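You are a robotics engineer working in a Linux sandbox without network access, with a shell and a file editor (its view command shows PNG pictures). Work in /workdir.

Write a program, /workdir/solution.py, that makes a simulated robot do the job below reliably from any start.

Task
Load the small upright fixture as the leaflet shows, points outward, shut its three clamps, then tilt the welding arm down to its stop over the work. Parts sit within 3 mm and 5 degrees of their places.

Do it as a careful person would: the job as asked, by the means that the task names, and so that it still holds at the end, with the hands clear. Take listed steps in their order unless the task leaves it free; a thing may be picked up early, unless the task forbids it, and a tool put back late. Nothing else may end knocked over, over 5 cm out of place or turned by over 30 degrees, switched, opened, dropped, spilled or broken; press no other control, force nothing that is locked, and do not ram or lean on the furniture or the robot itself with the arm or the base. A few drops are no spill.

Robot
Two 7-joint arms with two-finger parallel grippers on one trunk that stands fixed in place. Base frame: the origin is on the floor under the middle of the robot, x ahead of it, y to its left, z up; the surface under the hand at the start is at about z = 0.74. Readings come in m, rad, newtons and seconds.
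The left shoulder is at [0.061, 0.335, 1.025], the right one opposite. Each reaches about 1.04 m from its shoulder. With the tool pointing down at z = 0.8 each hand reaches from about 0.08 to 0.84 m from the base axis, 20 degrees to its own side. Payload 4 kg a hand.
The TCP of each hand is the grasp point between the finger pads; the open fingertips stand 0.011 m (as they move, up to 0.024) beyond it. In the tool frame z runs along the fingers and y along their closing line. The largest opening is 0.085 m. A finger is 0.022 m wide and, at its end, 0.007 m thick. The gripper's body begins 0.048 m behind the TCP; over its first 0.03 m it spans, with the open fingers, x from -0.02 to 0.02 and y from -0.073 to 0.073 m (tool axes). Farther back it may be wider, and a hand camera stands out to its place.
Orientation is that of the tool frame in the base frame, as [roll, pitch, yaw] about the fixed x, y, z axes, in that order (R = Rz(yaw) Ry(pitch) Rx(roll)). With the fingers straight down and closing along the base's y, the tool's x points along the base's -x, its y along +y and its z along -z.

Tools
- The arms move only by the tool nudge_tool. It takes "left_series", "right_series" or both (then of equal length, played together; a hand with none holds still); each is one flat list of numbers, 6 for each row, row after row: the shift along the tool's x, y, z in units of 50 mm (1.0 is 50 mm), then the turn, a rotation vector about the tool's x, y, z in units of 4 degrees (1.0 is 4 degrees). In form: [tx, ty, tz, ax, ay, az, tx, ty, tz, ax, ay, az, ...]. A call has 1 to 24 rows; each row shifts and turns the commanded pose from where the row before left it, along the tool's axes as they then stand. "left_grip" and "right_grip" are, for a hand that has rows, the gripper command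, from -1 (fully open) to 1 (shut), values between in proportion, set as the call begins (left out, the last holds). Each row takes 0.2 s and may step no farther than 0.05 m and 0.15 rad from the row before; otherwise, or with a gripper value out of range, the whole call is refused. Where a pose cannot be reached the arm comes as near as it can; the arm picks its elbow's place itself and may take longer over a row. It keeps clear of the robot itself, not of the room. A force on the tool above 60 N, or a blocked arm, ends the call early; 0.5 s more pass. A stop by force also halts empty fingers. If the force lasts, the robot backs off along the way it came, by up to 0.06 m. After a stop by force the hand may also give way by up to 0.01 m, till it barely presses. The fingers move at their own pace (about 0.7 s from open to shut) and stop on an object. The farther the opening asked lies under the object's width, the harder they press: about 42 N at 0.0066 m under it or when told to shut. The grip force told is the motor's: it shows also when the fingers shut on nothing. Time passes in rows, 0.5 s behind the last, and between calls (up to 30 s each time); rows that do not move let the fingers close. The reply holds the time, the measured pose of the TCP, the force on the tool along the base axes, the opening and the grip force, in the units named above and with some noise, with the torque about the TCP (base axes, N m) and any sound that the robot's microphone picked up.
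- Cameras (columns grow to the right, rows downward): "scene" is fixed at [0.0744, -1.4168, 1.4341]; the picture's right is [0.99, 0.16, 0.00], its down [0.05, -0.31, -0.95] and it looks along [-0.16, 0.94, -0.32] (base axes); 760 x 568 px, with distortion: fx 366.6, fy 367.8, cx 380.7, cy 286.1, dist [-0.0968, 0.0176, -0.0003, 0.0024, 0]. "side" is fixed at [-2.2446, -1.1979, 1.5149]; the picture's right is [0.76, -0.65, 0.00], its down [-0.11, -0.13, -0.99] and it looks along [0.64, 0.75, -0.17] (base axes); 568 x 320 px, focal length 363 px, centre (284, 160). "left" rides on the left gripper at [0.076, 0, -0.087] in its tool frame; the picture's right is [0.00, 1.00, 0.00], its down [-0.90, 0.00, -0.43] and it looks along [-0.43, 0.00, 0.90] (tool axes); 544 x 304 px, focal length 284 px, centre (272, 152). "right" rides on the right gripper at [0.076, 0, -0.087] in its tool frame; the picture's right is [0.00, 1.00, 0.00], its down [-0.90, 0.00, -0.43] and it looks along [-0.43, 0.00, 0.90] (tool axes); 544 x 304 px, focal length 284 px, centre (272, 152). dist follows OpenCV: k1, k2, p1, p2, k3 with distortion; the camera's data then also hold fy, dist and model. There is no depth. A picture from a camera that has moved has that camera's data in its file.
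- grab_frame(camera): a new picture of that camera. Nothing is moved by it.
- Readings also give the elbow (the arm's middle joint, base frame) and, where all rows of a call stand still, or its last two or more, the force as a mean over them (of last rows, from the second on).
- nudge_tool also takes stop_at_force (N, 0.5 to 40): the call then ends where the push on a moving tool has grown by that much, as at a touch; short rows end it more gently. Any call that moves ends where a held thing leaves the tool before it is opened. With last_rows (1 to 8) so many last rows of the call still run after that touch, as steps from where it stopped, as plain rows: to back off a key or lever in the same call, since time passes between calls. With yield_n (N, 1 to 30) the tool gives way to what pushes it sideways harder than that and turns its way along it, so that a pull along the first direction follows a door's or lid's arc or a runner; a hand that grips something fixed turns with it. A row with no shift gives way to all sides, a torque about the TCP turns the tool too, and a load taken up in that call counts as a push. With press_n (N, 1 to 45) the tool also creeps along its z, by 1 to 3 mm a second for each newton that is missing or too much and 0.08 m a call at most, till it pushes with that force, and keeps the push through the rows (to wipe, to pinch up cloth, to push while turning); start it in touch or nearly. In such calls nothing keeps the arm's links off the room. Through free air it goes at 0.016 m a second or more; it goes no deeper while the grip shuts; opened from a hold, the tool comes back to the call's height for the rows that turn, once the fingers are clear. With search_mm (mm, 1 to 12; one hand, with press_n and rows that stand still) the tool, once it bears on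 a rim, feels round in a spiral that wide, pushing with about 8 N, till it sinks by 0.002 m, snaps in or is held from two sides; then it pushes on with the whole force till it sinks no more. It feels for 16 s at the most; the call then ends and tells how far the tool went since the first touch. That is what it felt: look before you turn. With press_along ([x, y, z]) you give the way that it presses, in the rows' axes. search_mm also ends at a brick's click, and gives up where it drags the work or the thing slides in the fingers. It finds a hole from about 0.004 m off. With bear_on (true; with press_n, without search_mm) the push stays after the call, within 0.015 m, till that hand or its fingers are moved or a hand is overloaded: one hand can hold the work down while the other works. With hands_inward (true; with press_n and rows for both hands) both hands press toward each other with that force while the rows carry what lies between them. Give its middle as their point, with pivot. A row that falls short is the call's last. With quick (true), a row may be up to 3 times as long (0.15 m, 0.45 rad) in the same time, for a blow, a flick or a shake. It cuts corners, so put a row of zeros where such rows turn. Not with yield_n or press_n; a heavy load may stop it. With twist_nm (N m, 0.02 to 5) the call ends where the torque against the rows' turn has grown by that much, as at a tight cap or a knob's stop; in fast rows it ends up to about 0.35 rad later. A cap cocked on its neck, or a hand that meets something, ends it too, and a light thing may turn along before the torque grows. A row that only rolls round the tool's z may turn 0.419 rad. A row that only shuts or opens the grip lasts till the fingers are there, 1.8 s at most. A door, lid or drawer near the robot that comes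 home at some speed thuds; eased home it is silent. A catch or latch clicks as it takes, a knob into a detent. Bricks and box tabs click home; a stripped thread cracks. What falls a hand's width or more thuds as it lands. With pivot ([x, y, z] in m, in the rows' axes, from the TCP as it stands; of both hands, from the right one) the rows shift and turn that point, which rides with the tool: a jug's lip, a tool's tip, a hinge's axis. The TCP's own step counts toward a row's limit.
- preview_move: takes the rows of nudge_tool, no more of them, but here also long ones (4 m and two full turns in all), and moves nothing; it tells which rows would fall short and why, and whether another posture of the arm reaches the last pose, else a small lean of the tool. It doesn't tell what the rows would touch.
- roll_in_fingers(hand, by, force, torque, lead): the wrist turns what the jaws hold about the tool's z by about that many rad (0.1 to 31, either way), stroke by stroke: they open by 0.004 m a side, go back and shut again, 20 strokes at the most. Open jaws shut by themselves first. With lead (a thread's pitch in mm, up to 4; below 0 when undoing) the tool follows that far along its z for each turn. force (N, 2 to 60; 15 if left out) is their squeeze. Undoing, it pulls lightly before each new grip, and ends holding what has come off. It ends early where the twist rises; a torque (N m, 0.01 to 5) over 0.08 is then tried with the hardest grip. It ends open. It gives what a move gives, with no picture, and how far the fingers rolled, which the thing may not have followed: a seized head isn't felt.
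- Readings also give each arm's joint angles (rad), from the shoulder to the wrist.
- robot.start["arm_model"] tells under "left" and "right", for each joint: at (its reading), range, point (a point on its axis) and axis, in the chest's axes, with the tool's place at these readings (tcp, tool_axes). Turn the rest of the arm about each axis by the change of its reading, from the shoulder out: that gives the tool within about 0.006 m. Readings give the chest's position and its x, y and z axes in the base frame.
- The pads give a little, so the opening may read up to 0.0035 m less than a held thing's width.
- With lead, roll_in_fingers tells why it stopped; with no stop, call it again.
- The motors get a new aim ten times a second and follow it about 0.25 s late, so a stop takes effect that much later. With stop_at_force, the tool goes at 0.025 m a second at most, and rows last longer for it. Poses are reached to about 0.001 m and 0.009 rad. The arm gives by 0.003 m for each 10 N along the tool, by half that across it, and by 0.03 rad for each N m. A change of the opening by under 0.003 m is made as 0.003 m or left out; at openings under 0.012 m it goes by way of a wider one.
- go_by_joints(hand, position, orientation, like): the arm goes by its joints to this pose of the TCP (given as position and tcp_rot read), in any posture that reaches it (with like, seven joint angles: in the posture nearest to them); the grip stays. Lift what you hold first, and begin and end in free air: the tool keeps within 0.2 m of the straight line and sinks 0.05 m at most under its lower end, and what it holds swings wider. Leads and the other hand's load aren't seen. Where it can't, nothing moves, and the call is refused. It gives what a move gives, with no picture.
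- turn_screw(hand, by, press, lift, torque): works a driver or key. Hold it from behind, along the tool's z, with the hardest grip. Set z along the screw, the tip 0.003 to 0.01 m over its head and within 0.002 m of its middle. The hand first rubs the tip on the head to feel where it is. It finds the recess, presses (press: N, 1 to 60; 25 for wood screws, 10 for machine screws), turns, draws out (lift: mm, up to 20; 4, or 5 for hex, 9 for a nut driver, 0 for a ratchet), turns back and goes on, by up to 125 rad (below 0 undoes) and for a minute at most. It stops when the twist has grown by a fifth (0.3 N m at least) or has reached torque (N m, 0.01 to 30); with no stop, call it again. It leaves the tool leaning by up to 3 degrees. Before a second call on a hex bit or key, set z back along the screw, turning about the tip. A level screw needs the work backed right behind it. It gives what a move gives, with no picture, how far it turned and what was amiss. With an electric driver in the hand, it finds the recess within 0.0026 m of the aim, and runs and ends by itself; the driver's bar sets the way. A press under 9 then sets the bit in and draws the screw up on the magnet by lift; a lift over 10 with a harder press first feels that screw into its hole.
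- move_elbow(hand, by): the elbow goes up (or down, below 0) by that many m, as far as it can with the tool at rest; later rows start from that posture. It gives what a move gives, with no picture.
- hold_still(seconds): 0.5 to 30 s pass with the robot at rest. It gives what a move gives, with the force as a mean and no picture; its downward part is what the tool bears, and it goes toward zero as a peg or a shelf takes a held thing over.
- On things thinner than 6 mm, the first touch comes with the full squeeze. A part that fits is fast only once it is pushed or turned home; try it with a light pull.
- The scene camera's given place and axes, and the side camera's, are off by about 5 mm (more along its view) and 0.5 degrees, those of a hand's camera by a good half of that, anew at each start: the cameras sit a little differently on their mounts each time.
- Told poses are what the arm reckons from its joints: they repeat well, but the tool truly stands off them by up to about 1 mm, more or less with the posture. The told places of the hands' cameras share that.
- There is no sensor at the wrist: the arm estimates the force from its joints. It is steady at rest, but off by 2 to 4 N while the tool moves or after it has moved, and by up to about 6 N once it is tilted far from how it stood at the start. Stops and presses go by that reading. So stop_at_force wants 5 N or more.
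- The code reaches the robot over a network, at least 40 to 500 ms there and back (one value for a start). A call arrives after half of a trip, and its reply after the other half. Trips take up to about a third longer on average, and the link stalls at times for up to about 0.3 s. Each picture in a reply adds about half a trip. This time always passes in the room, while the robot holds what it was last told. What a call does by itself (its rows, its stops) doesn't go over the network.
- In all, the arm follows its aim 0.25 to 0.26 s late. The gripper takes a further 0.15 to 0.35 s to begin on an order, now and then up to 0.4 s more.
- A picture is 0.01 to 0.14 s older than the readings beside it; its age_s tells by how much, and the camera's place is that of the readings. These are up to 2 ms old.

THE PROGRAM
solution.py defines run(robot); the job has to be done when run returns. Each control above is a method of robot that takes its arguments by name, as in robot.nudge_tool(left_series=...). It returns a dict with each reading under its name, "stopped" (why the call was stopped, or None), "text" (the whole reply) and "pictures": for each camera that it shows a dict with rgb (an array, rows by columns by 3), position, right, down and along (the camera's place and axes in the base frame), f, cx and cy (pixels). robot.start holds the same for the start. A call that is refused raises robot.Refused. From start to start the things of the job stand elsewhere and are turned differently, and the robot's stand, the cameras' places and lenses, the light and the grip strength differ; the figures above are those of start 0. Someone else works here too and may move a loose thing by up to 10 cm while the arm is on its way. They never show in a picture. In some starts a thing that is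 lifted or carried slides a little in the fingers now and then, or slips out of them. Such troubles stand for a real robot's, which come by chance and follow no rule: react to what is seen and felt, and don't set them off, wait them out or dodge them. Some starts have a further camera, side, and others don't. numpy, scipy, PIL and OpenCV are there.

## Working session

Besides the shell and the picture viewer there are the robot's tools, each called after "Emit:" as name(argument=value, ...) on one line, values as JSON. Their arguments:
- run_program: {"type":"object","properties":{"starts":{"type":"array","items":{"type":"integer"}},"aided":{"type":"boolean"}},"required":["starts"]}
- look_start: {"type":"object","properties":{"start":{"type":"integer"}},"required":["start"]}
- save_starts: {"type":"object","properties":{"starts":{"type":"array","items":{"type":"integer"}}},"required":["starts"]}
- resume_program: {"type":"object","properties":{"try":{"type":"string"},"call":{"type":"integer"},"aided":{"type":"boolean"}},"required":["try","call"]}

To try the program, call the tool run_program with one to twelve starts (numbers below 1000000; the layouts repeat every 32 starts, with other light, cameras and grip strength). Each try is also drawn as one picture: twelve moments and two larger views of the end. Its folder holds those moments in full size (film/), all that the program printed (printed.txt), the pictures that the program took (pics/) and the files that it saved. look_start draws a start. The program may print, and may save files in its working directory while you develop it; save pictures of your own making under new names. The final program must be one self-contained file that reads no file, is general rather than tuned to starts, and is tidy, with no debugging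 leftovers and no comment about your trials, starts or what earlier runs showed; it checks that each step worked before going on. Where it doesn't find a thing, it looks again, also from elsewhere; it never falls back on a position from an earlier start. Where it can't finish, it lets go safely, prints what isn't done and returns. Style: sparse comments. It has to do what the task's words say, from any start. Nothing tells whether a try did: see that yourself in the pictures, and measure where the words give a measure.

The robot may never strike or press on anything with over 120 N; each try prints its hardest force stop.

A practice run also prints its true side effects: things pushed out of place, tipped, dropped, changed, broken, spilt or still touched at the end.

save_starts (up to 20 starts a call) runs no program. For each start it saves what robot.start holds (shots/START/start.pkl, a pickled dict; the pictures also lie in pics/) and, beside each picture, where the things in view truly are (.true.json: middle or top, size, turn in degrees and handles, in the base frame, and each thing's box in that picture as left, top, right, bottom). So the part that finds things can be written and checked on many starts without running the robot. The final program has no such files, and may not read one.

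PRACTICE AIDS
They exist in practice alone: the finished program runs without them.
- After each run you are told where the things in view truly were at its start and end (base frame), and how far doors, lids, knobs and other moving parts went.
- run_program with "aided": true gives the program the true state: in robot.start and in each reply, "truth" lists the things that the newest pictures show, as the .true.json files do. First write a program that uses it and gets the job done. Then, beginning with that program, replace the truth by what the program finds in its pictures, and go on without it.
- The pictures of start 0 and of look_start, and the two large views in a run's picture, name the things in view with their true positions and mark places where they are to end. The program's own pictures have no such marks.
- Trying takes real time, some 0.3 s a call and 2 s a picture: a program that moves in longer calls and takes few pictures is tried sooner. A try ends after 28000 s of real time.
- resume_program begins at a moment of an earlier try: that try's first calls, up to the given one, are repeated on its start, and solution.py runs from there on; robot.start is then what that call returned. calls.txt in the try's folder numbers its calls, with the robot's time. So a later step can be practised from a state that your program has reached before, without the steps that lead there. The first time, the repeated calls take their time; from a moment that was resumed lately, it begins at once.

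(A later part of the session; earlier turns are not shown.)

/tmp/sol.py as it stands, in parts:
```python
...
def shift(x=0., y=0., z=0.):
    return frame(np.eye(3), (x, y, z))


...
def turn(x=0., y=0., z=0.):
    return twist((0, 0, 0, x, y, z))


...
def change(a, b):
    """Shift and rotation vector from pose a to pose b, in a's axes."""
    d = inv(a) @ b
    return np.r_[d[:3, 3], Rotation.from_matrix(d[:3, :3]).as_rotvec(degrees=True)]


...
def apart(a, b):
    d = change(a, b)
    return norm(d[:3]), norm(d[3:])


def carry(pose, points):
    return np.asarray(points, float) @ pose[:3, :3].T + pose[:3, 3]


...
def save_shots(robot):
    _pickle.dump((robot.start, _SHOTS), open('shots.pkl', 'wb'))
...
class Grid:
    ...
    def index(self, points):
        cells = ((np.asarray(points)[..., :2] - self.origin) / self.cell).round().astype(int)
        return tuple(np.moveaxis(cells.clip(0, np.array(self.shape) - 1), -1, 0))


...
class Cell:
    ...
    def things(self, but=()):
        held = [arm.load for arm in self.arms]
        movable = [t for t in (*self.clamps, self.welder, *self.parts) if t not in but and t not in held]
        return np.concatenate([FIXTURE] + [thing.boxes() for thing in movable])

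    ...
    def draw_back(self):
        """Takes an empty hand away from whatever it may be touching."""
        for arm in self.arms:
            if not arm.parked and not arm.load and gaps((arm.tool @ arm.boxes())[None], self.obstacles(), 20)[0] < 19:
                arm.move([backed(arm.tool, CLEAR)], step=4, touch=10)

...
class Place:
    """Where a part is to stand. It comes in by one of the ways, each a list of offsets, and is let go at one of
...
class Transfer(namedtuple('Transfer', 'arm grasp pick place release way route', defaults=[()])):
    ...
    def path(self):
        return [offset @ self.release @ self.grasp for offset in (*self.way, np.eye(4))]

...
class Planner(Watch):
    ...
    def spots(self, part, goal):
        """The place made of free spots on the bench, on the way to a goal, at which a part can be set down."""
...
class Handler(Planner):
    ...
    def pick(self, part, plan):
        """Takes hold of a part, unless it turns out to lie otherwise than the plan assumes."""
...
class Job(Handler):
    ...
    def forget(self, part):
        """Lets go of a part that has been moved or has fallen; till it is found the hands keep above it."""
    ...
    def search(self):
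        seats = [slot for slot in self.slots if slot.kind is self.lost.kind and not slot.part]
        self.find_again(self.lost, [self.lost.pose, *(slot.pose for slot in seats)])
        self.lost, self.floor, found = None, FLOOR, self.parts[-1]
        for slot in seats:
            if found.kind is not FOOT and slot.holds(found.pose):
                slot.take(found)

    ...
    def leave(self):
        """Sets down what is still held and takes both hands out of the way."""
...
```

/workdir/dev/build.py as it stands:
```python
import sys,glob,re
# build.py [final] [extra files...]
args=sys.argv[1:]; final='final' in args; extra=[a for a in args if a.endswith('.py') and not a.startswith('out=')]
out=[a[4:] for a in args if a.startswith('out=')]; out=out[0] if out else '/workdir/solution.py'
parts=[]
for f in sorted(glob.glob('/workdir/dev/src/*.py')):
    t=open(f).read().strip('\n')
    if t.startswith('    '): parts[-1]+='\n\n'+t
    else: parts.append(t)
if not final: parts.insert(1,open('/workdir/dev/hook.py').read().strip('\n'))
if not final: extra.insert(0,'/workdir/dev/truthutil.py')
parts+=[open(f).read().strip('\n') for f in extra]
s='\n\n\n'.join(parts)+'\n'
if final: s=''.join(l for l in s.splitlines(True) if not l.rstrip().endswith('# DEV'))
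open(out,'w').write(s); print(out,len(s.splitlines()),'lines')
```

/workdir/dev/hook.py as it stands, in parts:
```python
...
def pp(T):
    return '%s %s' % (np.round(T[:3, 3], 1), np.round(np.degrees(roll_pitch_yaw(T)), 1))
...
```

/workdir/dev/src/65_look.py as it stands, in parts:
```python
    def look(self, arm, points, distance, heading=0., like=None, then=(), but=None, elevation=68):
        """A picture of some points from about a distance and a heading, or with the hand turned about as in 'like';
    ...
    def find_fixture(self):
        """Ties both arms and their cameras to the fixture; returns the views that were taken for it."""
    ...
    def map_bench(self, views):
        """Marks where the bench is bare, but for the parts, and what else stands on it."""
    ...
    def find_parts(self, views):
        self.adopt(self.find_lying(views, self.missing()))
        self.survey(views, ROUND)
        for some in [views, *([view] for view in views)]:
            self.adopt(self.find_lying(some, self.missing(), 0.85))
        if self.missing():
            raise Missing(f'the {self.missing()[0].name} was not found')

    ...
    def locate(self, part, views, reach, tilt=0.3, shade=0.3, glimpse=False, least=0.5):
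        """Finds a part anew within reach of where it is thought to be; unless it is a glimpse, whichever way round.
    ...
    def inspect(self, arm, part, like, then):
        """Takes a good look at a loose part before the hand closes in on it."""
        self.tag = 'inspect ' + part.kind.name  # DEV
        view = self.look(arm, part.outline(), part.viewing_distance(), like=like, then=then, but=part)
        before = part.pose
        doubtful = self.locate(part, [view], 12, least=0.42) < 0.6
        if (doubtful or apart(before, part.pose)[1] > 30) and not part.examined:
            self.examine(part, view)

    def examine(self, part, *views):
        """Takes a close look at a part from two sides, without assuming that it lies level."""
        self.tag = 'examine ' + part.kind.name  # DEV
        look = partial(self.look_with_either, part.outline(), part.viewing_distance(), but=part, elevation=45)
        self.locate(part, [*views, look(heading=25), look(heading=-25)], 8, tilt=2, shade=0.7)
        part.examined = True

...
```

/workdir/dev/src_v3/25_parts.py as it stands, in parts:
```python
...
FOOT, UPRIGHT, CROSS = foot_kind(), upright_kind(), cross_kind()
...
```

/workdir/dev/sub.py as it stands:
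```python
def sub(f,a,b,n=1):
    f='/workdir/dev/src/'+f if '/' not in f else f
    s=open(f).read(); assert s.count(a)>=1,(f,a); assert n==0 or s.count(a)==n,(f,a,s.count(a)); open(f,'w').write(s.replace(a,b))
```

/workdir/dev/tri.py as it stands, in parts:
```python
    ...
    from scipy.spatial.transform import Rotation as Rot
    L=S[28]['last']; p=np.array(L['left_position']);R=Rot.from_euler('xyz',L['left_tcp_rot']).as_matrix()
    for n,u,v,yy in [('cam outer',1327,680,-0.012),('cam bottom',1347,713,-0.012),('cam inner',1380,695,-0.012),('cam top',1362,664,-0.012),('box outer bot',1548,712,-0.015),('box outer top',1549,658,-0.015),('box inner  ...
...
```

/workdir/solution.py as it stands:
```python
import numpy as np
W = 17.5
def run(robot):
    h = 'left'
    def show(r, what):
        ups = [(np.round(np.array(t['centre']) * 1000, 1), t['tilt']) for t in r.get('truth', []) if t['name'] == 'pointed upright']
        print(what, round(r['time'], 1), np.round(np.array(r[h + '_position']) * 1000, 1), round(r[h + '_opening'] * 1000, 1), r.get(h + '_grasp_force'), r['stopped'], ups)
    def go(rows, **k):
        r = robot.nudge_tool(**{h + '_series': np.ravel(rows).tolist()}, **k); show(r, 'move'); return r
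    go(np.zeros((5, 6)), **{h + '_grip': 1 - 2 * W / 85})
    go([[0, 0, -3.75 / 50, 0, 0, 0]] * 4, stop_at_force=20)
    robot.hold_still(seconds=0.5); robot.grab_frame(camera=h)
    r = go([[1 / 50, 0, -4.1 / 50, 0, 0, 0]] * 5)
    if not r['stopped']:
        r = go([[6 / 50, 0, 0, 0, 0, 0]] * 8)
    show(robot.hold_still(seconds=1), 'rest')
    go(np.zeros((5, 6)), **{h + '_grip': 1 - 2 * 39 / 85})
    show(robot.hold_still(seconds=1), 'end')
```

```bash
cd /workdir; cat dev/src/30_arm.py; cat dev/src/50_plan.py
```

```text
# ---------------------------------------------------------------- the arms

STAND = np.array([box(-45, 45, -45, 45, 740, 1700), box(-160, 150, -450, 450, 640, 745)]
                 + both([box(10, 110, 285, 385, 740, 1000)]))
TRUNK = np.array([*STAND, *both([shift(61, 335) @ turn(z=a) @ box(-62, 62, -26, 26, 960, 1130)
                                 for a in (0, 45, 90, 135)])])


class Chain:
    """An arm's kinematics in the robot's base frame; joint angles are in rad."""

    def __init__(self, start, name):
        model, chest = start['arm_model'][name], np.array(start['chest position'])
        self.home, self.range = np.array(model['at']), np.array(model['range'])
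        self.points, self.axes = (np.array(model['point']) + chest) * 1000, unit(np.array(model['axis']))
        self.tool = frame(Rotation.from_matrix(np.transpose(model['tool_axes'])).as_matrix(),
                          (model['tcp'] + chest) * 1000)
        self.skew = np.array([np.cross(np.eye(3), axis) for axis in self.axes])
        self.straight, points, axes = (a[0] for a in self.forward(np.zeros((1, 7))))
        self.signs = np.sign(np.where(np.arange(7) % 2, axes[:, 1], axes[:, 2]))
        self.shoulder = points[1]
        self.lengths = np.diff(np.r_[points[1::2, 2], self.straight[2, 3]])

    def forward(self, q):
        """Tool poses, joint points and joint axes for rows of joint angles."""
        d = (q - self.home)[..., None, None]
        links = np.tile(np.eye(4), q.shape + (1, 1))
        links[..., :3, :3] += np.sin(d) * self.skew + (1 - np.cos(d)) * (self.skew @ self.skew)
        links[..., :3, 3] = self.points - (links[..., :3, :3] @ self.points[..., None])[..., 0]
        for k in range(1, 7):
            links[:, k] = links[:, k - 1] @ links[:, k]
        points = (links[..., :3, :3] @ self.points[..., None])[..., 0] + links[..., :3, 3]
        return links[:, 6] @ self.tool, points, (links[..., :3, :3] @ self.axes[..., None])[..., 0]

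    def follow(self, q, poses):
        """Joint paths of least motion from each posture in q through the poses, and their worst misses."""
        paths, worst = [], np.zeros(len(q))
        for pose in poses:
            for _ in range(3):
                tool, points, axes = self.forward(q)
                jacobian = np.concatenate([np.cross(axes, tool[:, None, :3, 3] - points) / 1000, axes], 2)
                spin = np.cross(tool[:, :3, :3], pose[:3, :3], axisa=1, axisb=0).sum(1) / 2
                miss = np.c_[(pose[:3, 3] - tool[:, :3, 3]) / 1000, spin]
                square = jacobian.transpose(0, 2, 1) @ jacobian + 1e-5 * np.eye(6)
                q = q + (jacobian @ np.linalg.solve(square, miss[..., None]))[..., 0]
            paths.append(q)
            worst = np.maximum(worst, norm(miss, axis=1))
        return np.stack(paths, 1), worst

    def span(self, poses):
        """Distances from the shoulder to the wrist."""
        return norm(poses[..., :3, 3] - self.lengths[2] * poses[..., :3, 2] - self.shoulder, axis=-1)

    def postures(self, pose):
        """Postures with the elbow up that come close to a pose."""
        def euler(m):
            a, b = np.arctan2(m[1, 2], m[0, 2]), np.arccos(np.clip(m[2, 2], -1, 1))
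            c = np.arctan2(m[2, 1], -m[2, 0])
            return (a, b, c), (a + np.pi, -b, c + np.pi)

        upper, fore, hand = self.lengths
        wrist = pose[:3, 3] - hand * pose[:3, 2] - self.shoulder
        span, way = min(norm(wrist), upper + fore - 1), unit(wrist)
        bend = np.arccos(np.clip((span ** 2 - upper ** 2 - fore ** 2) / (2 * upper * fore), -1, 1))
        lift = np.arctan2(fore * np.sin(bend), upper + fore * np.cos(bend))
        up, found = unit((0, 0, 1) - way * way[2]), []
        for swivel in np.radians(np.arange(-72, 73, 18)):
            z = np.cos(lift) * way + np.sin(lift) * (np.cos(swivel) * up + np.sin(swivel) * np.cross(way, up))
            x = unit(way - z * (way @ z))
            axes = np.c_[x, np.cross(z, x), z]
            rest = (axes @ turn(y=np.degrees(bend))[:3, :3]).T @ pose[:3, :3] @ self.straight[:3, :3].T
            found += [np.r_[a, bend, b] * self.signs for a in euler(axes) for b in euler(rest)]
        q = (np.array(found) + np.pi) % (2 * np.pi) - np.pi
        return q[self.margin(q) > 0.04]

    def margin(self, q):
        return np.minimum(q - self.range[:, 0], self.range[:, 1] - q).min(-1)


class Arm:
    """One arm with its gripper and camera. 'told' poses are in the robot's frame, 'base' maps them to the world."""

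    def __init__(self, robot, name, readings):
        self.robot, self.name, self.readings = robot, name, readings
        self.side = 1 if name == 'left' else -1
        self.chain = Chain(robot.start, name)
        self.base = self.mean_base = shift(-500, 0, -740)
        self.aim = self.told
        self.mount = inv(self.told) @ camera_pose(robot.start['pictures'][name])
        self.lens, self.wood = np.eye(4), None
        self.calibrated = self.parked = False
        self.load = self.hold = self.down = None
        self.refused = []

    def read(self, key):
        return np.array(self.readings[f'{self.name}_{key}'], float)

    @property
    def told(self):
        return frame(Rotation.from_euler('xyz', self.read('tcp_rot')).as_matrix(), self.read('position') * 1000)

    @property
    def tool(self):
        return self.base @ self.told

    @property
    def joints(self):
        return self.read('joint angles')

    @property
    def width(self):
        return float(self.read('opening') * 1000)

    @property
    def force(self):
        return self.base[:3, :3] @ self.read('wrist_force')

    @property
    def slipped(self):
        return self.load is not None and self.width < self.load.kind.width - 4.5

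    @property
    def dangling(self):
        return self.load is not None and dangles(self.load.kind, self.hold)

    def boxes(self):
        hand = hand_boxes(round(self.width))
        return hand if self.load is None else np.concatenate([hand, self.hold @ self.load.kind.boxes])

    def links(self, q):
        """Tool poses and the boxes of upper arm and forearm, in the world."""
        tools, points, _ = self.chain.forward(q)
        shoulder, elbow, wrist = points[:, 1], points[:, 3], points[:, 5]
        links = np.stack([rod(shoulder + 0.3 * (elbow - shoulder), elbow + 45 * unit(elbow - shoulder), 50),
                          rod(elbow, wrist + 45 * unit(wrist - elbow), 48)], 1)
        return self.base @ tools, self.base @ links

    def call(self, control, **arguments):
        try:
            reply = getattr(self.robot, control)(**arguments)
        except self.robot.Refused as refusal:
            raise NoWay(f'{control} was refused: {refusal}')
        self.readings.update(reply)
        if self.load is not None:
            self.load.pose = self.tool @ self.hold
        log_call(self, control, arguments, reply)  # DEV
        return reply

    def play(self, poses, **options):
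        """Sends told poses as rows; returns why the motion ended early, if it did."""
        for first in range(0, len(poses), 24):
            path = [self.aim, *poses[first:first + 24]]
            rows = [change(a, b) / (50, 50, 50, 4, 4, 4) for a, b in zip(path, path[1:])]
            reply = self.call('nudge_tool', **{self.name + '_series': np.ravel(rows).tolist()}, **options)
            distance, angle = apart(path[-1], self.told)
            trouble = reply['stopped'] or ('out of reach' if 'out of reach' in reply['text'] or distance > 20 else None)
            astray = (distance > 2.5 or angle > 1.2) and norm(self.force) < 7
            self.aim = self.told if trouble or astray else path[-1]
            if trouble or self.slipped:
                return trouble
        return None

    def move(self, path, step=30., touch=None, trim=False):
        """Moves through world poses. touch: force that ends it; trim: makes up for the present tracking error."""
        self.parked = False
        to_told = (self.aim @ inv(self.told) if trim else np.eye(4)) @ inv(self.base)
        stops, poses = [self.aim, *(to_told @ pose for pose in path)], [self.aim]
        for a, b, c in zip(stops, stops[1:], stops[2:] + stops[-1:]):
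            poses += list(dense([a, b], step, min(7, 1 + step / 4))[1:])
            if touch is None and unit(change(a, b)) @ unit(change(b, c)) < 0.85:
                poses.append(b)
        return self.play(poses[1:], **({} if touch is None else {'stop_at_force': touch}))

    def go(self, path, **options):
        trouble = self.move(path, **options)
        self.mind_load()
        if trouble:
            raise Setback(trouble)

    def mind_load(self):
        if self.slipped:
            part, self.load = self.load, None
            raise Lost(part, 'slipped out')

    def swing(self, q):
        """Goes by the joints to a posture; tells whether the arm is now in it."""
        self.parked = False
        pose = self.chain.forward(q[None])[0][0]
        try:
            reply = self.call('go_by_joints', hand=self.name, position=(pose[:3, 3] / 1000).tolist(), like=q.tolist(),
                              orientation=roll_pitch_yaw(pose))
        except NoWay as refusal:
            log('REFUSED', refusal, self.joints, q, pp(self.base @ pose @ inv(DOWN)))  # DEV
            self.refused.append(q)
            return False
        self.aim = pose if apart(pose, self.told)[0] < 5 else self.told
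        if reply['stopped']:
            raise Setback(reply['stopped'])
        log('   swung', q, np.abs(self.joints - q).max().round(2))  # DEV
        return np.abs(self.joints - q).max() < 0.3

    def grip(self, width):
        command = float(np.clip(1 - 2 * width / OPEN, -1, 1))
        self.call('nudge_tool', **{self.name + '_series': [0.] * 30, self.name + '_grip': command})

    def rest(self):
        self.call('hold_still', seconds=0.5)


def camera_pose(picture):
    axes = np.c_[picture['right'], picture['down'], picture['along']]
    return frame(Rotation.from_matrix(axes).as_matrix(), np.array(picture['position']) * 1000)
# ---------------------------------------------------------------- getting about

RING = [(150, -240), (-10, -240), (-130, -210), (-130, -90), (-130, 90), (-130, 210), (-10, 240), (150, 240)]
FLOOR = 34
Route = namedtuple('Route', 'cost strain poses')


def polar(points):
    """Points on the bench as complex numbers round the fixture, with angle 0 in front of it."""
    return 40 - points[..., 0] + 1j * points[..., 1]


def roundabout(a, b):
    """About how far it is between points on the bench, going round the front of the fixture."""
    a, b = polar(a), polar(b)
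    return np.hypot(abs(a) - abs(b), (abs(a) + abs(b)) / 2 * (np.angle(a) - np.angle(b)))


class Lattice:
    """Stations between two tool poses: where a point of the tool is, its spin about an axis, its share of the tilt."""

    def __init__(self, start, goal, point, axis):
        self.point, self.axis, self.axes = point, np.array(axis, float), Rotation.from_matrix(start[:3, :3])
        whole = Rotation.from_matrix(goal[:3, :3]) * self.axes.inv()
        *vector, scalar = whole.as_quat(canonical=True)
        spin = 2 * np.degrees(np.arctan2(self.axis @ vector, scalar))
        self.tilt = (whole * Rotation.from_rotvec(-spin * self.axis, degrees=True)).as_rotvec(degrees=True)
        self.turns = [(spin, 1)] + [(spin - 360 * np.sign(spin), 1)] * bool(abs(spin) > 40)
        a, self.goal = tuple(carry(start, point)), tuple(carry(goal, point))
        self.start, self.lean = (*a, 0, 0), norm(self.tilt)
        self.places = {a[:2], self.goal[:2], *RING, (-90, 190), (-90, -190)}
        self.places |= {(min(x, p[0]), p[1]) for p in (a, self.goal) for x in (-85, -105, -130, -170)}
        low, high = sorted((a[2], self.goal[2]))
        steps = low + np.array((20, 60, 115, 190, 280, 390))
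        self.levels = {low, high, *(z for z in steps if abs(z - high) > 12 and z < 520)}

    def next_to(self, here):
        points = [(*p, here[2]) for p in self.places] + [(*here[:2], z) for z in self.levels] + [self.goal]
        return {point + turned for point in points for turned in [here[3:]] + self.turns * (not here[4])} - {here}

    def length(self, a, b):
        return math.hypot(math.dist(a[:3], b[:3]), 2 * (b[3] - a[3]), 2 * self.lean * (b[4] - a[4]))

    def left(self, here):
        return self.length(here, self.goal + (here[3:] if here[4] else self.turns[0]))

    def sketch(self, turned):
        """A rough route round the front of the fixture."""
        a, b = (np.angle(polar(np.array(p))) for p in (self.start, self.goal))
        ring = [p for p in RING if min(a, b) + 0.2 < np.angle(polar(np.array(p))) < max(a, b) - 0.2]
        height = max(self.start[2], self.goal[2])
        points = [self.start[:3], *((*p, height) for p in ring[::1 if a < b else -1]), self.goal]
        stations = np.c_[points, np.linspace((0, 0), turned, len(points))]
        return [pose for a, b in zip(stations, stations[1:]) for pose in self.poses(a, b, 999, 45)[1:]]

    def poses(self, a, b, step, angle):
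        count = max(math.dist(a[:3], b[:3]) / step, math.hypot(b[3] - a[3], self.lean * (b[4] - a[4])) / angle)
        x = np.linspace(a, b, 2 + int(count))
        axes = (Rotation.from_rotvec(x[:, 4:] * self.tilt, degrees=True)
                * Rotation.from_rotvec(x[:, 3:4] * self.axis, degrees=True) * self.axes).as_matrix()
        poses = np.tile(np.eye(4), (len(x), 1, 1))
        poses[:, :3, :3], poses[:, :3, 3] = axes, x[:, :3] - axes @ self.point
        return poses


class Cell:
    """The two arms and what is in their way. One arm works at a time, the other waits at its side."""

    def __init__(self, robot):
        readings = dict(robot.start)
        self.robot = robot
        self.arms = [Arm(robot, name, readings) for name in ('right', 'left')]
        self.clamps, self.welder = clamp_levers(), welding_arm()
        self.parts, self.clutter, self.floor = [], np.array([BEYOND]), FLOOR
        self.random = np.random.default_rng(0)

    def other(self, arm):
        return self.arms[arm is self.arms[0]]

    def things(self, but=()):
        held = [arm.load for arm in self.arms]
        movable = [t for t in (*self.clamps, self.welder, *self.parts) if t not in but and t not in held]
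        return np.concatenate([FIXTURE] + [thing.boxes() for thing in movable])

    def obstacles(self, but=()):
        return np.concatenate([self.things(but), LEAFLETS, self.clutter, [BENCH]])

    def surroundings(self, arm, planning=False, but=()):
        """The obstacles, the stand and, unless it is yet to make way, the other arm."""
        boxes, other = [self.obstacles(but), arm.base @ STAND], self.other(arm)
        if other.parked or not planning:
            tools, links = other.links(other.joints[None])
            boxes += [links[0], tools[0] @ other.boxes()]
        return np.concatenate(boxes)

    @staticmethod
    def strain(arm, q, poses, obstacles):
        """How awkward dense poses are to follow from each posture in q (infinite if impossible), and the last ones."""
        paths, miss = arm.chain.follow(q, inv(arm.base) @ poses)
        margin = arm.chain.margin(paths).min(1)
        bend, flex = paths[..., 3].min(1), np.abs(paths[..., 5]).min(1)
        jerk = np.abs(np.diff(paths, axis=1, prepend=q[:, None])).max((1, 2))
        cost = 6 * np.maximum(0, 0.35 - margin) + 4 * np.maximum(0, 0.6 - bend) + 2 * np.maximum(0, 0.3 - flex)
        cost[(miss > 0.004) | (margin < 0.05) | (bend < 0.3) | (jerk > 0.6)] = np.inf
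        able = np.flatnonzero(np.isfinite(cost))
        if len(able):
            links = arm.links(paths[able, ::-2].reshape(-1, 7))[1].reshape(len(able), -1, 2, 4, 4)
            gap, droop = gaps(links, obstacles, 50), unit(links[:, :, 1, :3, 2])[..., 2].max(1)
            cost[able] += np.where(gap < 10, np.inf, (50 - gap) / 40 + np.maximum(0, droop - 0.3))
        return cost, paths[:, -1]

    @staticmethod
    def in_reach(arm, poses, spare=0):
        span = arm.chain.span(inv(arm.base) @ poses)
        return (254 + spare / 3 < span.min() and span.max() < 728 - spare / 3
                and gaps(poses[:, None] @ hand_boxes(40), arm.base @ TRUNK, 20).min() >= 11 + spare)

    def postures(self, arm, path, planning=False):
        """Postures from which the arm can follow a path, the best first, with their costs."""
        poses = dense(path, 45, 10)
        q = arm.chain.postures(inv(arm.base) @ poses[0]) if self.in_reach(arm, poses) else ()
        if not len(q):
            return []
        cost = self.strain(arm, q, poses, self.surroundings(arm, planning))[0] + 0.08 * np.abs(q - arm.joints).sum(1)
        cost += 0.6 * (np.abs(q[:, [0, 2]]) > 1.8).any(1) + 0.2 * np.abs(q[:, 2])
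        return [(cost[k], q[k]) for k in np.argsort(cost) if np.isfinite(cost[k])]

    def route(self, arm, q, start, path, part=None, hold=None, planning=False):
        """The best way from a pose, held in one of the postures q, to a path that the arm can then follow.
        A part is carried low, over the bare bench and away from its brink, in case it should fall."""
        obstacles, things = self.surroundings(arm, planning, [part]), self.obstacles([part])[:-1]
        loaded = part is not None
        if loaded:
            boxes = np.concatenate([hand_boxes(round(part.kind.width)), hold @ part.kind.boxes])
            lattice = Lattice(start, path[0], carry(hold, part.kind.middle), (0, 0, 1))
        else:
            boxes, lattice = arm.boxes(), Lattice(start, path[0], np.zeros(3), start[:3, 2])
        ends = np.array([start, path[0]])
        least, spare = min(4, gaps(ends[:, None] @ boxes, obstacles, 9).min() - 1), 5 * self.in_reach(arm, ends, 5)

        def blocked(poses):
            return (not self.in_reach(arm, poses, spare)
                    or gaps(poses[:, None] @ boxes, obstacles, least + 1).min() < least)

        @lru_cache(None)
        def barred(station):
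            return blocked(lattice.poses(station, station, 1, 1)[1:])

        def hazard(a, b):
            if blocked(lattice.poses(a, b, 45, 10)[1:]):
                return np.inf
            poses = lattice.poses(a, b, 10, 3)
            swept = poses[:, None] @ boxes
            gap, low = gaps(swept, obstacles, 22), lowest(swept)
            rate = 10 * (1 - gap / 22) ** 2 + np.maximum(0, self.floor - low) / 3 * (a[:2] != b[:2])
            if loaded:
                middles = poses @ (*lattice.point, 1)
                under = gaps(rod(middles[:, :3], middles[:, :3] * (1, 1, 0), 25), things, 20)
                rate += low / 60 + (20 - under.clip(0)) / 10 + (60 - brink(middles)).clip(0, 100) / 15
                if dangles(part.kind, hold):
                    rate += 6 * (low > 41) + 2 * (under < 8) + (100 - brink(middles)).clip(0, 100) / 40
            return np.inf if gap.min() < least else rate.mean()

        @lru_cache(None)
        def outlook(station):
            return lattice.left(station) * (2 + loaded * (0.6 + (station[2] + lattice.goal[2]) / 120)) / 400

        def entry(guess, cost, way, q, strain, stage):
            total = cost + guess + strain.min() + greed * outlook(way[-1])
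            return total, next(order), guess, cost, way, q, strain, stage

        order, reached, checks, greed = itertools.count(), set(), 0, 1
        heap = [entry(0, 0, [lattice.start], q, np.zeros(len(q)), 'reached')]
        while heap:
            if checks > 450 * greed:
                greed += 1
                heap = sorted(entry(*item[2:]) for item in heap if item[4][-1] not in reached or item[-1] == 'done')
                continue
            total, _, _, cost, way, q, strain, stage = heapq.heappop(heap)
            here, steps = way[-1], []
            if stage == 'done':
                legs = [lattice.poses(a, b, 9999, 20)[1:] for a, b in zip(way, way[1:])]
                log('   searched', checks)  # DEV
                return Route(total, strain.min(), [start, *np.concatenate(legs)])
            if here in reached or greed > 5 and here[:3] != lattice.goal or stage == 'guessed' and barred(here):
                continue
            if stage == 'guessed':
                checks += 1
                cost += lattice.length(*way[-2:]) * (1 + hazard(*way[-2:])) / 400 + 0.05
                if np.isfinite(cost):
                    more, q = self.strain(arm, q, lattice.poses(*way[-2:], 45, 10)[1:], obstacles)
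                    steps, checks = [(q, np.maximum(strain, more), 'reached')], checks + 8
            elif here[:3] == lattice.goal and here[4]:
                reached.add(here)
                ahead, q = self.strain(arm, q, dense(path, 45, 10), obstacles)
                cost, steps = cost + strain.min() / 2, [(q, ahead, 'done')]
            else:
                reached.add(here)
                for there in lattice.next_to(here) - reached:
                    guess = lattice.length(here, there) * (1 + loaded * (here[2] + there[2]) / 150) / 400
                    heapq.heappush(heap, entry(guess, cost, way + [there], q, strain, 'guessed'))
            for q, strain, stage in steps:
                able = np.isfinite(strain)
                if able.any():
                    heapq.heappush(heap, entry(0, cost, way, q[able], strain[able], stage))
        return None

    def drive(self, arm, poses):
        """Follows some poses, feeling its way wherever they run close to something.
        The grip on a dangling load is checked once that has been raised, lest it be dragged along."""
        obstacles, near = (self.obstacles()[:-1], 10) if arm.load is None else (self.obstacles(), 14)
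        legs = [(b, gaps(dense([a, b], 10, 3)[:, None] @ arm.boxes(), obstacles, 15).min() < near,
                 arm.dangling and b[2, 3] > a[2, 3] + 1) for a, b in zip(poses, poses[1:]) if max(apart(a, b)) > 0.1]
        for (tight, _), group in itertools.groupby(legs, key=lambda leg: leg[1:]):
            path = [leg[0] for leg in group]
            if tight:
                arm.go(path, step=10, touch=16)
            else:
                arm.go(path, step=32 if arm.load is None else 6 if arm.dangling else 20)

    def travel(self, arm, path, then=()):
        """Brings an empty hand to the start of a path, in a posture that can follow it and, if possible, go on."""
        self.park(self.other(arm))
        self.arrive(arm, [*path, *then] if then and self.postures(arm, [*path, *then]) else path)

    def arrive(self, arm, path):
        for _ in range(6):
            postures = self.postures(arm, path)
            route = postures and self.route(arm, arm.joints[None], arm.tool, path)
            log('   route', route and (round(route.cost, 2), round(route.strain, 2), len(route.poses)), postures and round(postures[0][0], 2))  # DEV
            awkward = postures and (not route or route.strain > postures[0][0] + 1)
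            if awkward and (swing := self.swing_over(arm, path, postures)):
                way_out, stops, way_in = swing
                self.drive(arm, way_out)
                if all(arm.swing(stop) for stop in stops):
                    return self.drive(arm, way_in)
            elif route:
                return self.drive(arm, route.poses)
            else:
                break
        raise NoWay('no way to the next pose')

    def exits(self, arm, q, pose, obstacles, boxes):
        """Ways for the hand's boxes from a pose, held in posture q, out into free air, with their last postures."""
        least = min(4, gaps((pose @ boxes)[None], obstacles, 9)[0] - 1)
        margin = min(0.05, arm.chain.margin(q) - 0.02)
        links = min(10, gaps(arm.links(q[None])[1], obstacles, 15)[0] - 3)
        heap, seen, found = [(0, 0, 0, [pose], q)], set(), []
        while heap and len(seen) < 900:
            _, _, cost, way, q = heapq.heappop(heap)
            here = way[-1]
            if gaps((here @ boxes)[None], obstacles, 30)[0] >= 29 and all(apart(here, end)[0] > 70 for end in found):
                found.append(here)
                yield straightened(way), q
            steps = [shift(*d) for d in (*np.eye(3) * 25, *np.eye(3)[:2] * -25, here[:3, 2] * -25)]
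            if here[2, 2] > -0.97:
                steps.append(about(here[:3, 3], turn(*10 * unit(np.cross(here[:3, 2], (0, 0, -1))))))
            for step in steps:
                poses = dense([here, step @ here], 7, 2.6)[1:]
                key = (*(poses[-1, :3, 3] / 15).round(), round(20 * poses[-1, 2, 2]))
                gap = gaps(poses[:, None] @ boxes, obstacles, 30) if key not in seen else None
                if gap is None or gap.min() < least or not self.in_reach(arm, poses[-1:]):
                    continue
                seen.add(key)
                path, miss = arm.chain.follow(q[None], inv(arm.base) @ poses[1::2])
                end = path[:, -1]
                if (miss[0] < 0.004 and arm.chain.margin(end)[0] > margin
                        and gaps(arm.links(end)[1], obstacles, 15)[0] > links):
                    total = cost + 1 + 2 * np.mean((1 - gap / 30) ** 3)
                    heapq.heappush(heap, (total + (30 - gap[-1]) / 8, len(seen), total, way + [poses[-1]], end[0]))

    def swing_over(self, arm, path, postures):
        """A change of posture: the way out into free air, the stops for the joints, and the way in to the path."""
        obstacles, boxes = self.surroundings(arm), arm.boxes()
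        ways_out = list(itertools.islice(self.exits(arm, arm.joints, arm.tool, obstacles, boxes), 3))
        for _, posture in postures[:5]:
            for way_in, goal in itertools.islice(self.exits(arm, posture, path[0], obstacles, boxes), 2):
                for way_out, q in ways_out:
                    stops = self.joint_path(arm, q, goal, obstacles)
                    if stops is not None:
                        return way_out, stops, way_in[::-1]
        return None

    def joint_path(self, arm, start, goal, obstacles):
        """Stops along a free way in joint space: two random trees grow toward each other, then corners are cut."""
        def line(a, b, step):
            return np.linspace(a, b, 2 + int((np.abs(b - a) * (1, 1, 1, 1, 1, 1, 0.4)).max() / step))

        def clearance(q):
            tools, links = arm.links(q)
            ahead = 100 + (inv(arm.base) @ tools)[:, 0, 3]
            refused = np.min([np.full(len(q), 45.), *(60 * norm(q - bad, axis=1) for bad in arm.refused)], 0)
            hand = gaps(tools[:, None] @ arm.boxes(), obstacles, 45)
            return np.min([hand, gaps(links, obstacles, 20) + 20, ahead, refused], 0)

        ends = np.array([start, goal])
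        at_ends = np.maximum(clearance(ends) - 6, (-99, 10))

        def free(a, b):
            for q in (line(a, b, 0.3), line(a, b, 0.04)):
                needed = (at_ends + 30 * norm(q[:, None] - ends, axis=2)).min(1).clip(None, 35)
                if (clearance(q) < needed).any():
                    return False
            return True

        def split(a, b):
            points = arm.links(np.linspace(a, b, 7))[0][:, :3, 3]
            bow = norm(points - np.linspace(points[0], points[-1], 7), axis=1).max()
            return [b] if bow < 35 and len(line(a, b, 0.9)) < 3 else split(a, (a + b) / 2) + split((a + b) / 2, b)

        trees, stops = [[[start]], [[goal]]], [start, goal] if free(start, goal) else None
        for attempt in range(160 if stops is None and free(goal, goal) else 0):
            grown, other = trees[attempt % 2], trees[1 - attempt % 2]
            aim = start + self.random.random() * (goal - start) + self.random.normal(0, 0.25 + attempt / 200, 7)
            aim = np.clip(aim, arm.chain.range[:, 0] + 0.15, arm.chain.range[:, 1] - 0.15)
            branch = min(grown, key=lambda b: norm(b[-1] - aim))
            q = branch[-1] + (aim - branch[-1]) * min(1, 1.2 / norm(aim - branch[-1]))
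            if free(branch[-1], q):
                grown.append(branch + [q])
                facing = min(other, key=lambda b: norm(b[-1] - q))
                if free(q, facing[-1]):
                    stops = (grown[-1] + facing[::-1])[::1 - 2 * (attempt % 2)]
                    break
        if stops is None:
            return None
        path = [start]
        while len(stops) > 1:
            stops = stops[next(k for k in range(len(stops) - 1, 0, -1) if k == 1 or free(stops[0], stops[k])):]
            path += split(path[-1], stops[0])
        return path[1:]

    def draw_back(self):
        """Takes an empty hand away from whatever it may be touching."""
        for arm in self.arms:
            if not arm.parked and not arm.load and gaps((arm.tool @ arm.boxes())[None], self.obstacles(), 20)[0] < 19:
                arm.move([backed(arm.tool, CLEAR)], step=4, touch=10)

    def park(self, arm):
        if not arm.parked:
            self.arrive(arm, [arm.base @ shift(230, arm.side * 680, 1200) @ turn(z=arm.side * 35) @ DOWN])
            arm.parked = True
```

```bash
cd /workdir; cp -r dev/src dev/src_v4; cat > /tmp/e.py <<'EOF'
import sys; sys.path.insert(0,'/workdir/dev')
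from sub import sub
sub('25_parts.py','''    def boxes(self):
        return self.pose @ self.kind.boxes

    def outline(self):''','''    @property
    def mitre_down(self):
        """An upright that lies so shows two square ends from above."""
        return self.kind is UPRIGHT and self.pose[2, 1] > 0.7

    def boxes(self):
        return self.pose @ self.kind.boxes

    def outline(self):''')
sub('65_look.py','''        if (doubtful or apart(before, part.pose)[1] > 30) and not part.examined:''','''        if (doubtful or part.mitre_down or apart(before, part.pose)[1] > 30) and not part.examined:''')
sub('65_look.py','''        self.locate(part, [*views, look(heading=25), look(heading=-25)], 8, tilt=2, shade=0.7)
''','''        along = math.degrees(math.atan2(part.pose[1, 2], part.pose[0, 2]))
        headings = (along + 20, along + 200) if part.mitre_down else (25, -25)
        self.locate(part, [*views, *(look(heading=heading) for heading in headings)], 8, tilt=2, shade=0.7)
''')
EOF
python /tmp/e.py
cat > dev/tmitre.py <<'EOF'
def run(robot):
    job = Job(robot)
    try:
        views = job.find_fixture()
        job.find_parts(views)
        job.map_bench(views)
        seed = int(abs(robot.start['left_position'][0]) * 1e4)
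        rnd = np.random.default_rng(seed)
        for rep in range(2):
            part = [p for p in job.parts if p.kind is UPRIGHT][-1 if rep else 0]
            aside = job.spots(part, part.middle)
            places = {(round(r[0, 3]), round(r[1, 3])) for _, r in aside.releases if r[2, 2] > 0.9}
            rest = [r for r in UPRIGHT.rests if r[2, 1] > 0.7][0]
            free = job.free.astype(np.uint8)
            for b in np.concatenate([job.things([part]), job.clutter]):
                corners = np.stack(BENCH_GRID.index(carry(b, CORNERS))[::-1], 1).astype(np.int32)
                cv2.fillConvexPoly(free, cv2.convexHull(corners), 0)
            room = cv2.distanceTransform(free, cv2.DIST_L2, 3) * BENCH_GRID.cell
            opts = []
            for x, y in places:
                for yaw in range(0, 360, 30):
                    pose = shift(x, y) @ turn(z=yaw) @ rest
                    if room[BENCH_GRID.index(carry(pose, UPRIGHT.points))].min() > 20: opts.append(pose)
            rnd.shuffle(opts)
            slot = None
            for pose in opts[:6]:
                s = Place('test', UPRIGHT, pose, [(0, [shift(z=38)])], [(0, pose)])
                if job.plan(part, s): slot = s; break
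            if slot is None:
                print('no test place'); continue
            print('test place', pp(slot.pose))
            job.settle = lambda *a: None
            for _ in range(12):
                if slot.part: break
                try:
                    if job.lost: job.search(); part = job.parts[-1]; continue
                    plan = job.plan(part, slot)
                    if not plan: print('no plan'); break
                    job.put(plan) if plan.arm.load else job.pick(part, plan)
                except Lost as lost:
                    print(lost); job.forget(lost.part)
                except SETBACKS as e:
                    print(e); job.draw_back()
            if not slot.part:
                print('not placed'); break
            true = part.pose
            job.forget(part)
            job.search()
            part = job.parts[-1]
            print('found', change(true, part.pose).round(), part.mitre_down)
            for trial in range(2):
                if trial:
                    part.pose = true @ [w for w in UPRIGHT.ways_round if (true @ w)[2, 1] > 0.7 and w[2, 2] < 0][0]; part.examined = False
                plan = job.plan(part, job.slots[2])
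                if not plan: print('no plan on'); break
                job.inspect(plan.arm, part, plan.pick, [])
                print('inspected', trial, change(true, part.pose).round(), part.examined)
    except Exception:
        import traceback; print(traceback.format_exc())
    job.leave()
    save_shots(robot)
EOF
python dev/build.py dev/tmitre.py
```

```text
/workdir/solution.py 2447 lines
```

Emit:
run_program(starts=[69,66,72], aided=true)

```text
start 69: the program ran to its end; ended at 679 s after 242 calls; force stops 0; side effects: none; picture: runs/022_start69/film.png
truly, at the start (base frame, m): spigot foot middle [0.377, -0.251, 0.751], turned -27.0 degrees; pointed upright middle [0.497, 0.128, 0.752], turned -90.0 degrees; spigot foot middle [0.675, -0.32, 0.751], turned -111.0 degrees; pointed upright middle [0.439, 0.215, 0.752], turned -92.0 degrees; short cross tube middle [0.381, -0.011, 0.75], turned -99.0 degrees; right fixture clamp lever middle [0.445, -0.229, 0.892], turned to 98.0 degrees (shut 0.0, open 98.0); right fixture clamp plunger middle [0.486, -0.213, 0.892], slid to 0.0121 (shut -0.001, open 0.014); left fixture clamp lever middle [0.445, 0.039, 0.892], turned to 98.0 degrees (shut 0.0, open 98.0); left fixture clamp plunger middle [0.486, 0.023, 0.892], slid to 0.0121 (shut -0.001, open 0.014); middle fixture clamp lever middle [0.426, -0.095, 0.862], turned to 98.0 degrees (shut 0.0, open 98.0); welding arm middle [0.609, -0.087, 0.932], turned to 0.0 degrees (shut 0.0, open 50.0); middle fixture clamp plunger middle [0.442, -0.095, 0.822], slid to 0.0121 (shut -0.001, open 0.014); clamp bridge middle [0.465, 0.288, 0.748], turned -90.0 degrees; star nut middle [0.585, 0.28, 0.751], turned -90.0 degrees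; clamp bridge middle [0.465, 0.345, 0.748], turned -90.0 degrees; star nut middle [0.585, 0.345, 0.751], turned -90.0 degrees
truly, at the end (base frame, m): spigot foot middle [0.377, -0.251, 0.751], turned -27.0 degrees; pointed upright middle [0.497, 0.128, 0.752], turned -90.0 degrees; spigot foot middle [0.675, -0.32, 0.751], turned -111.0 degrees; pointed upright middle [0.729, 0.216, 0.752], turned 176.0 degrees; short cross tube middle [0.381, -0.011, 0.75], turned -99.0 degrees
truly, parts that move: right fixture clamp lever turns from 0 (shut) to 98 (open) degrees: 98 at the start, 98 to 98 on the way, 98 at the end; right fixture clamp plunger slides from -1 (shut) to 14 (open) mm: 12.1 at the start, 12.1 to 12.1 on the way, 12.1 at the end; left fixture clamp lever turns from 0 (shut) to 98 (open) degrees: 98 at the start, 98 to 98 on the way, 98 at the end; left fixture clamp plunger slides from -1 (shut) to 14 (open) mm: 12.1 at the start, 12.1 to 12.1 on the way, 12.1 at the end; middle fixture clamp lever turns from 0 (shut) to 98 (open) degrees: 98 at the start, 98 to 98 on the way, 98 at the end; welding arm turns from 0 (shut) to 50 (open) degrees: 0 at the start, 0 to 0 on the way, 0 at the end; middle fixture clamp plunger slides from -1 (shut) to 14 (open) mm: 12.1 at the start, 12.1 to 12.1 on the way, 12.1 at the end
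test place [  33.5 -231.    12.5] [ 90.   0. 120.]
found [ 2. -0. -1. -0. -0. -0.] True
inspected 0 [ 0. -1. -1. -0. -0. -1.] True
inspected 1 [ 0. -1. -1. -0. -0. -1.] True
test place [231.  121.5  12.5] [  90.    0. -150.]
the upright is not where it was
the upright slipped out
no plan
not placed

start 66: the program ran to its end; ended at 102 s after 41 calls; force stops 0; side effects: none; picture: runs/022_start66/film.png
truly, at the start (base frame, m): spigot foot middle [0.658, -0.472, 0.751], turned 41.0 degrees; pointed upright middle [0.624, -0.187, 0.752], turned -95.0 degrees; spigot foot middle [0.493, -0.618, 0.751], turned -136.0 degrees; pointed upright middle [0.55, -0.114, 0.752], turned -99.0 degrees; short cross tube middle [0.431, -0.392, 0.75], turned 92.0 degrees; left fixture clamp lever middle [0.495, -0.261, 0.892], turned to 98.0 degrees (shut 0.0, open 98.0); left fixture clamp plunger middle [0.536, -0.277, 0.892], slid to 0.0121 (shut -0.001, open 0.014); right fixture clamp lever middle [0.496, -0.529, 0.892], turned to 98.0 degrees (shut 0.0, open 98.0); clamp bridge middle [0.515, -0.012, 0.748], turned -90.0 degrees; middle fixture clamp lever middle [0.476, -0.395, 0.862], turned to 98.0 degrees (shut 0.0, open 98.0); clamp bridge middle [0.515, 0.045, 0.748], turned -90.0 degrees; star nut middle [0.635, -0.02, 0.751], turned -90.0 degrees; star nut middle [0.635, 0.045, 0.751], turned -90.0 degrees; right fixture clamp plunger middle [0.536, -0.512, 0.892], slid to 0.0121 (shut -0.001, open 0.014); welding arm middle [0.659, -0.387, 0.932], turned to 0.0 degrees (shut 0.0, open 50.0)
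truly, at the end (base frame, m): spigot foot middle [0.658, -0.472, 0.751], turned 41.0 degrees; pointed upright middle [0.624, -0.187, 0.752], turned -95.0 degrees; spigot foot middle [0.493, -0.618, 0.751], turned -136.0 degrees; pointed upright middle [0.59, -0.146, 0.752], turned -97.0 degrees; short cross tube middle [0.431, -0.392, 0.75], turned 92.0 degrees; right fixture clamp lever middle [0.496, -0.529, 0.892], turned to 98.0 degrees (shut 0.0, open 98.0)
truly, parts that move: left fixture clamp lever turns from 0 (shut) to 98 (open) degrees: 98 at the start, 98 to 98 on the way, 98 at the end; left fixture clamp plunger slides from -1 (shut) to 14 (open) mm: 12.1 at the start, 12.1 to 12.1 on the way, 12.1 at the end; right fixture clamp lever turns from 0 (shut) to 98 (open) degrees: 98 at the start, 98 to 98 on the way, 98 at the end; middle fixture clamp lever turns from 0 (shut) to 98 (open) degrees: 98 at the start, 98 to 98 on the way, 98 at the end; right fixture clamp plunger slides from -1 (shut) to 14 (open) mm: 12.1 at the start, 12.1 to 12.1 on the way, 12.1 at the end; welding arm turns from 0 (shut) to 50 (open) degrees: 0 at the start, 0 to 0 on the way, 0 at the end; middle fixture clamp plunger slides from -1 (shut) to 14 (open) mm: 12.1 at the start, 12.1 to 12.1 on the way, 12.1 at the end
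test place [-127.   137.5   12.5] [ 90.   0. 150.]
the upright is not where it was
no plan
not placed

start 72: the program ran to its end; ended at 635 s after 220 calls; force stops 0; side effects: none; picture: runs/022_start72/film.png
truly, at the start (base frame, m): spigot foot middle [0.284, -0.188, 0.751], turned -113.0 degrees; pointed upright middle [0.658, 0.086, 0.752], turned -140.0 degrees; spigot foot middle [0.416, -0.284, 0.751], turned 38.0 degrees; pointed upright middle [0.814, 0.048, 0.752], turned -123.0 degrees; short cross tube middle [0.441, -0.011, 0.75], turned -122.0 degrees; left fixture clamp lever middle [0.59, 0.031, 0.892], turned to 98.0 degrees (shut 0.0, open 98.0); right fixture clamp plunger middle [0.441, -0.176, 0.892], slid to 0.0121 (shut -0.001, open 0.014); right fixture clamp lever middle [0.4, -0.159, 0.892], turned to 98.0 degrees (shut 0.0, open 98.0); middle fixture clamp lever middle [0.482, -0.05, 0.862], turned to 98.0 degrees (shut 0.0, open 98.0); welding arm middle [0.617, -0.174, 0.932], turned to 0.0 degrees (shut 0.0, open 50.0); middle fixture clamp plunger middle [0.493, -0.062, 0.822], slid to 0.0121 (shut -0.001, open 0.014); leaflet middle [0.777, -0.346, 1.013], turned -135.0 degrees
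truly, at the end (base frame, m): spigot foot middle [0.284, -0.188, 0.751], turned -113.0 degrees; pointed upright middle [0.518, -0.344, 0.752], turned -165.0 degrees; spigot foot middle [0.416, -0.284, 0.751], turned 38.0 degrees; pointed upright middle [0.814, 0.048, 0.752], turned -123.0 degrees; short cross tube middle [0.441, -0.011, 0.75], turned -122.0 degrees
truly, parts that move: left fixture clamp lever turns from 0 (shut) to 98 (open) degrees: 98 at the start, 98 to 98 on the way, 98 at the end; right fixture clamp plunger slides from -1 (shut) to 14 (open) mm: 12.1 at the start, 12.1 to 12.1 on the way, 12.1 at the end; right fixture clamp lever turns from 0 (shut) to 98 (open) degrees: 98 at the start, 98 to 98 on the way, 98 at the end; middle fixture clamp lever turns from 0 (shut) to 98 (open) degrees: 98 at the start, 98 to 98 on the way, 98 at the end; welding arm turns from 0 (shut) to 50 (open) degrees: 0 at the start, 0 to 0 on the way, 0 at the end; middle fixture clamp plunger slides from -1 (shut) to 14 (open) mm: 12.1 at the start, 12.1 to 12.1 on the way, 12.1 at the end; left fixture clamp plunger slides from -1 (shut) to 14 (open) mm: 12.1 at the start, 12.1 to 12.1 on the way, 12.1 at the end
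test place [262.5 303.   12.5] [ 90.   0. -60.]
found [ 0. -0.  2.  0. -0. -0.] True
inspected 0 [ 1. -0.  0.  0.  0. -0.] True
inspected 1 [ 1. -1.  0.  1.  0. -0.] True
test place [ 129.  -262.5   12.5] [ 90.   0. 150.]
found [ 2. -0.  0. -0. -0.  0.] True
inspected 0 [ 0. -1.  0. -0. -0. -1.] True
inspected 1 [ 1. -1.  1. -0. -0. -1.] True
```

```bash
cd /workdir; python dev/build.py final out=/tmp/final.py; python dev/lint.py /tmp/final.py; python dev/build.py
```

```text
/tmp/final.py 2278 lines
once: []
undefined: set()
attrs never read: set()
long: 0
/workdir/solution.py 2384 lines
```

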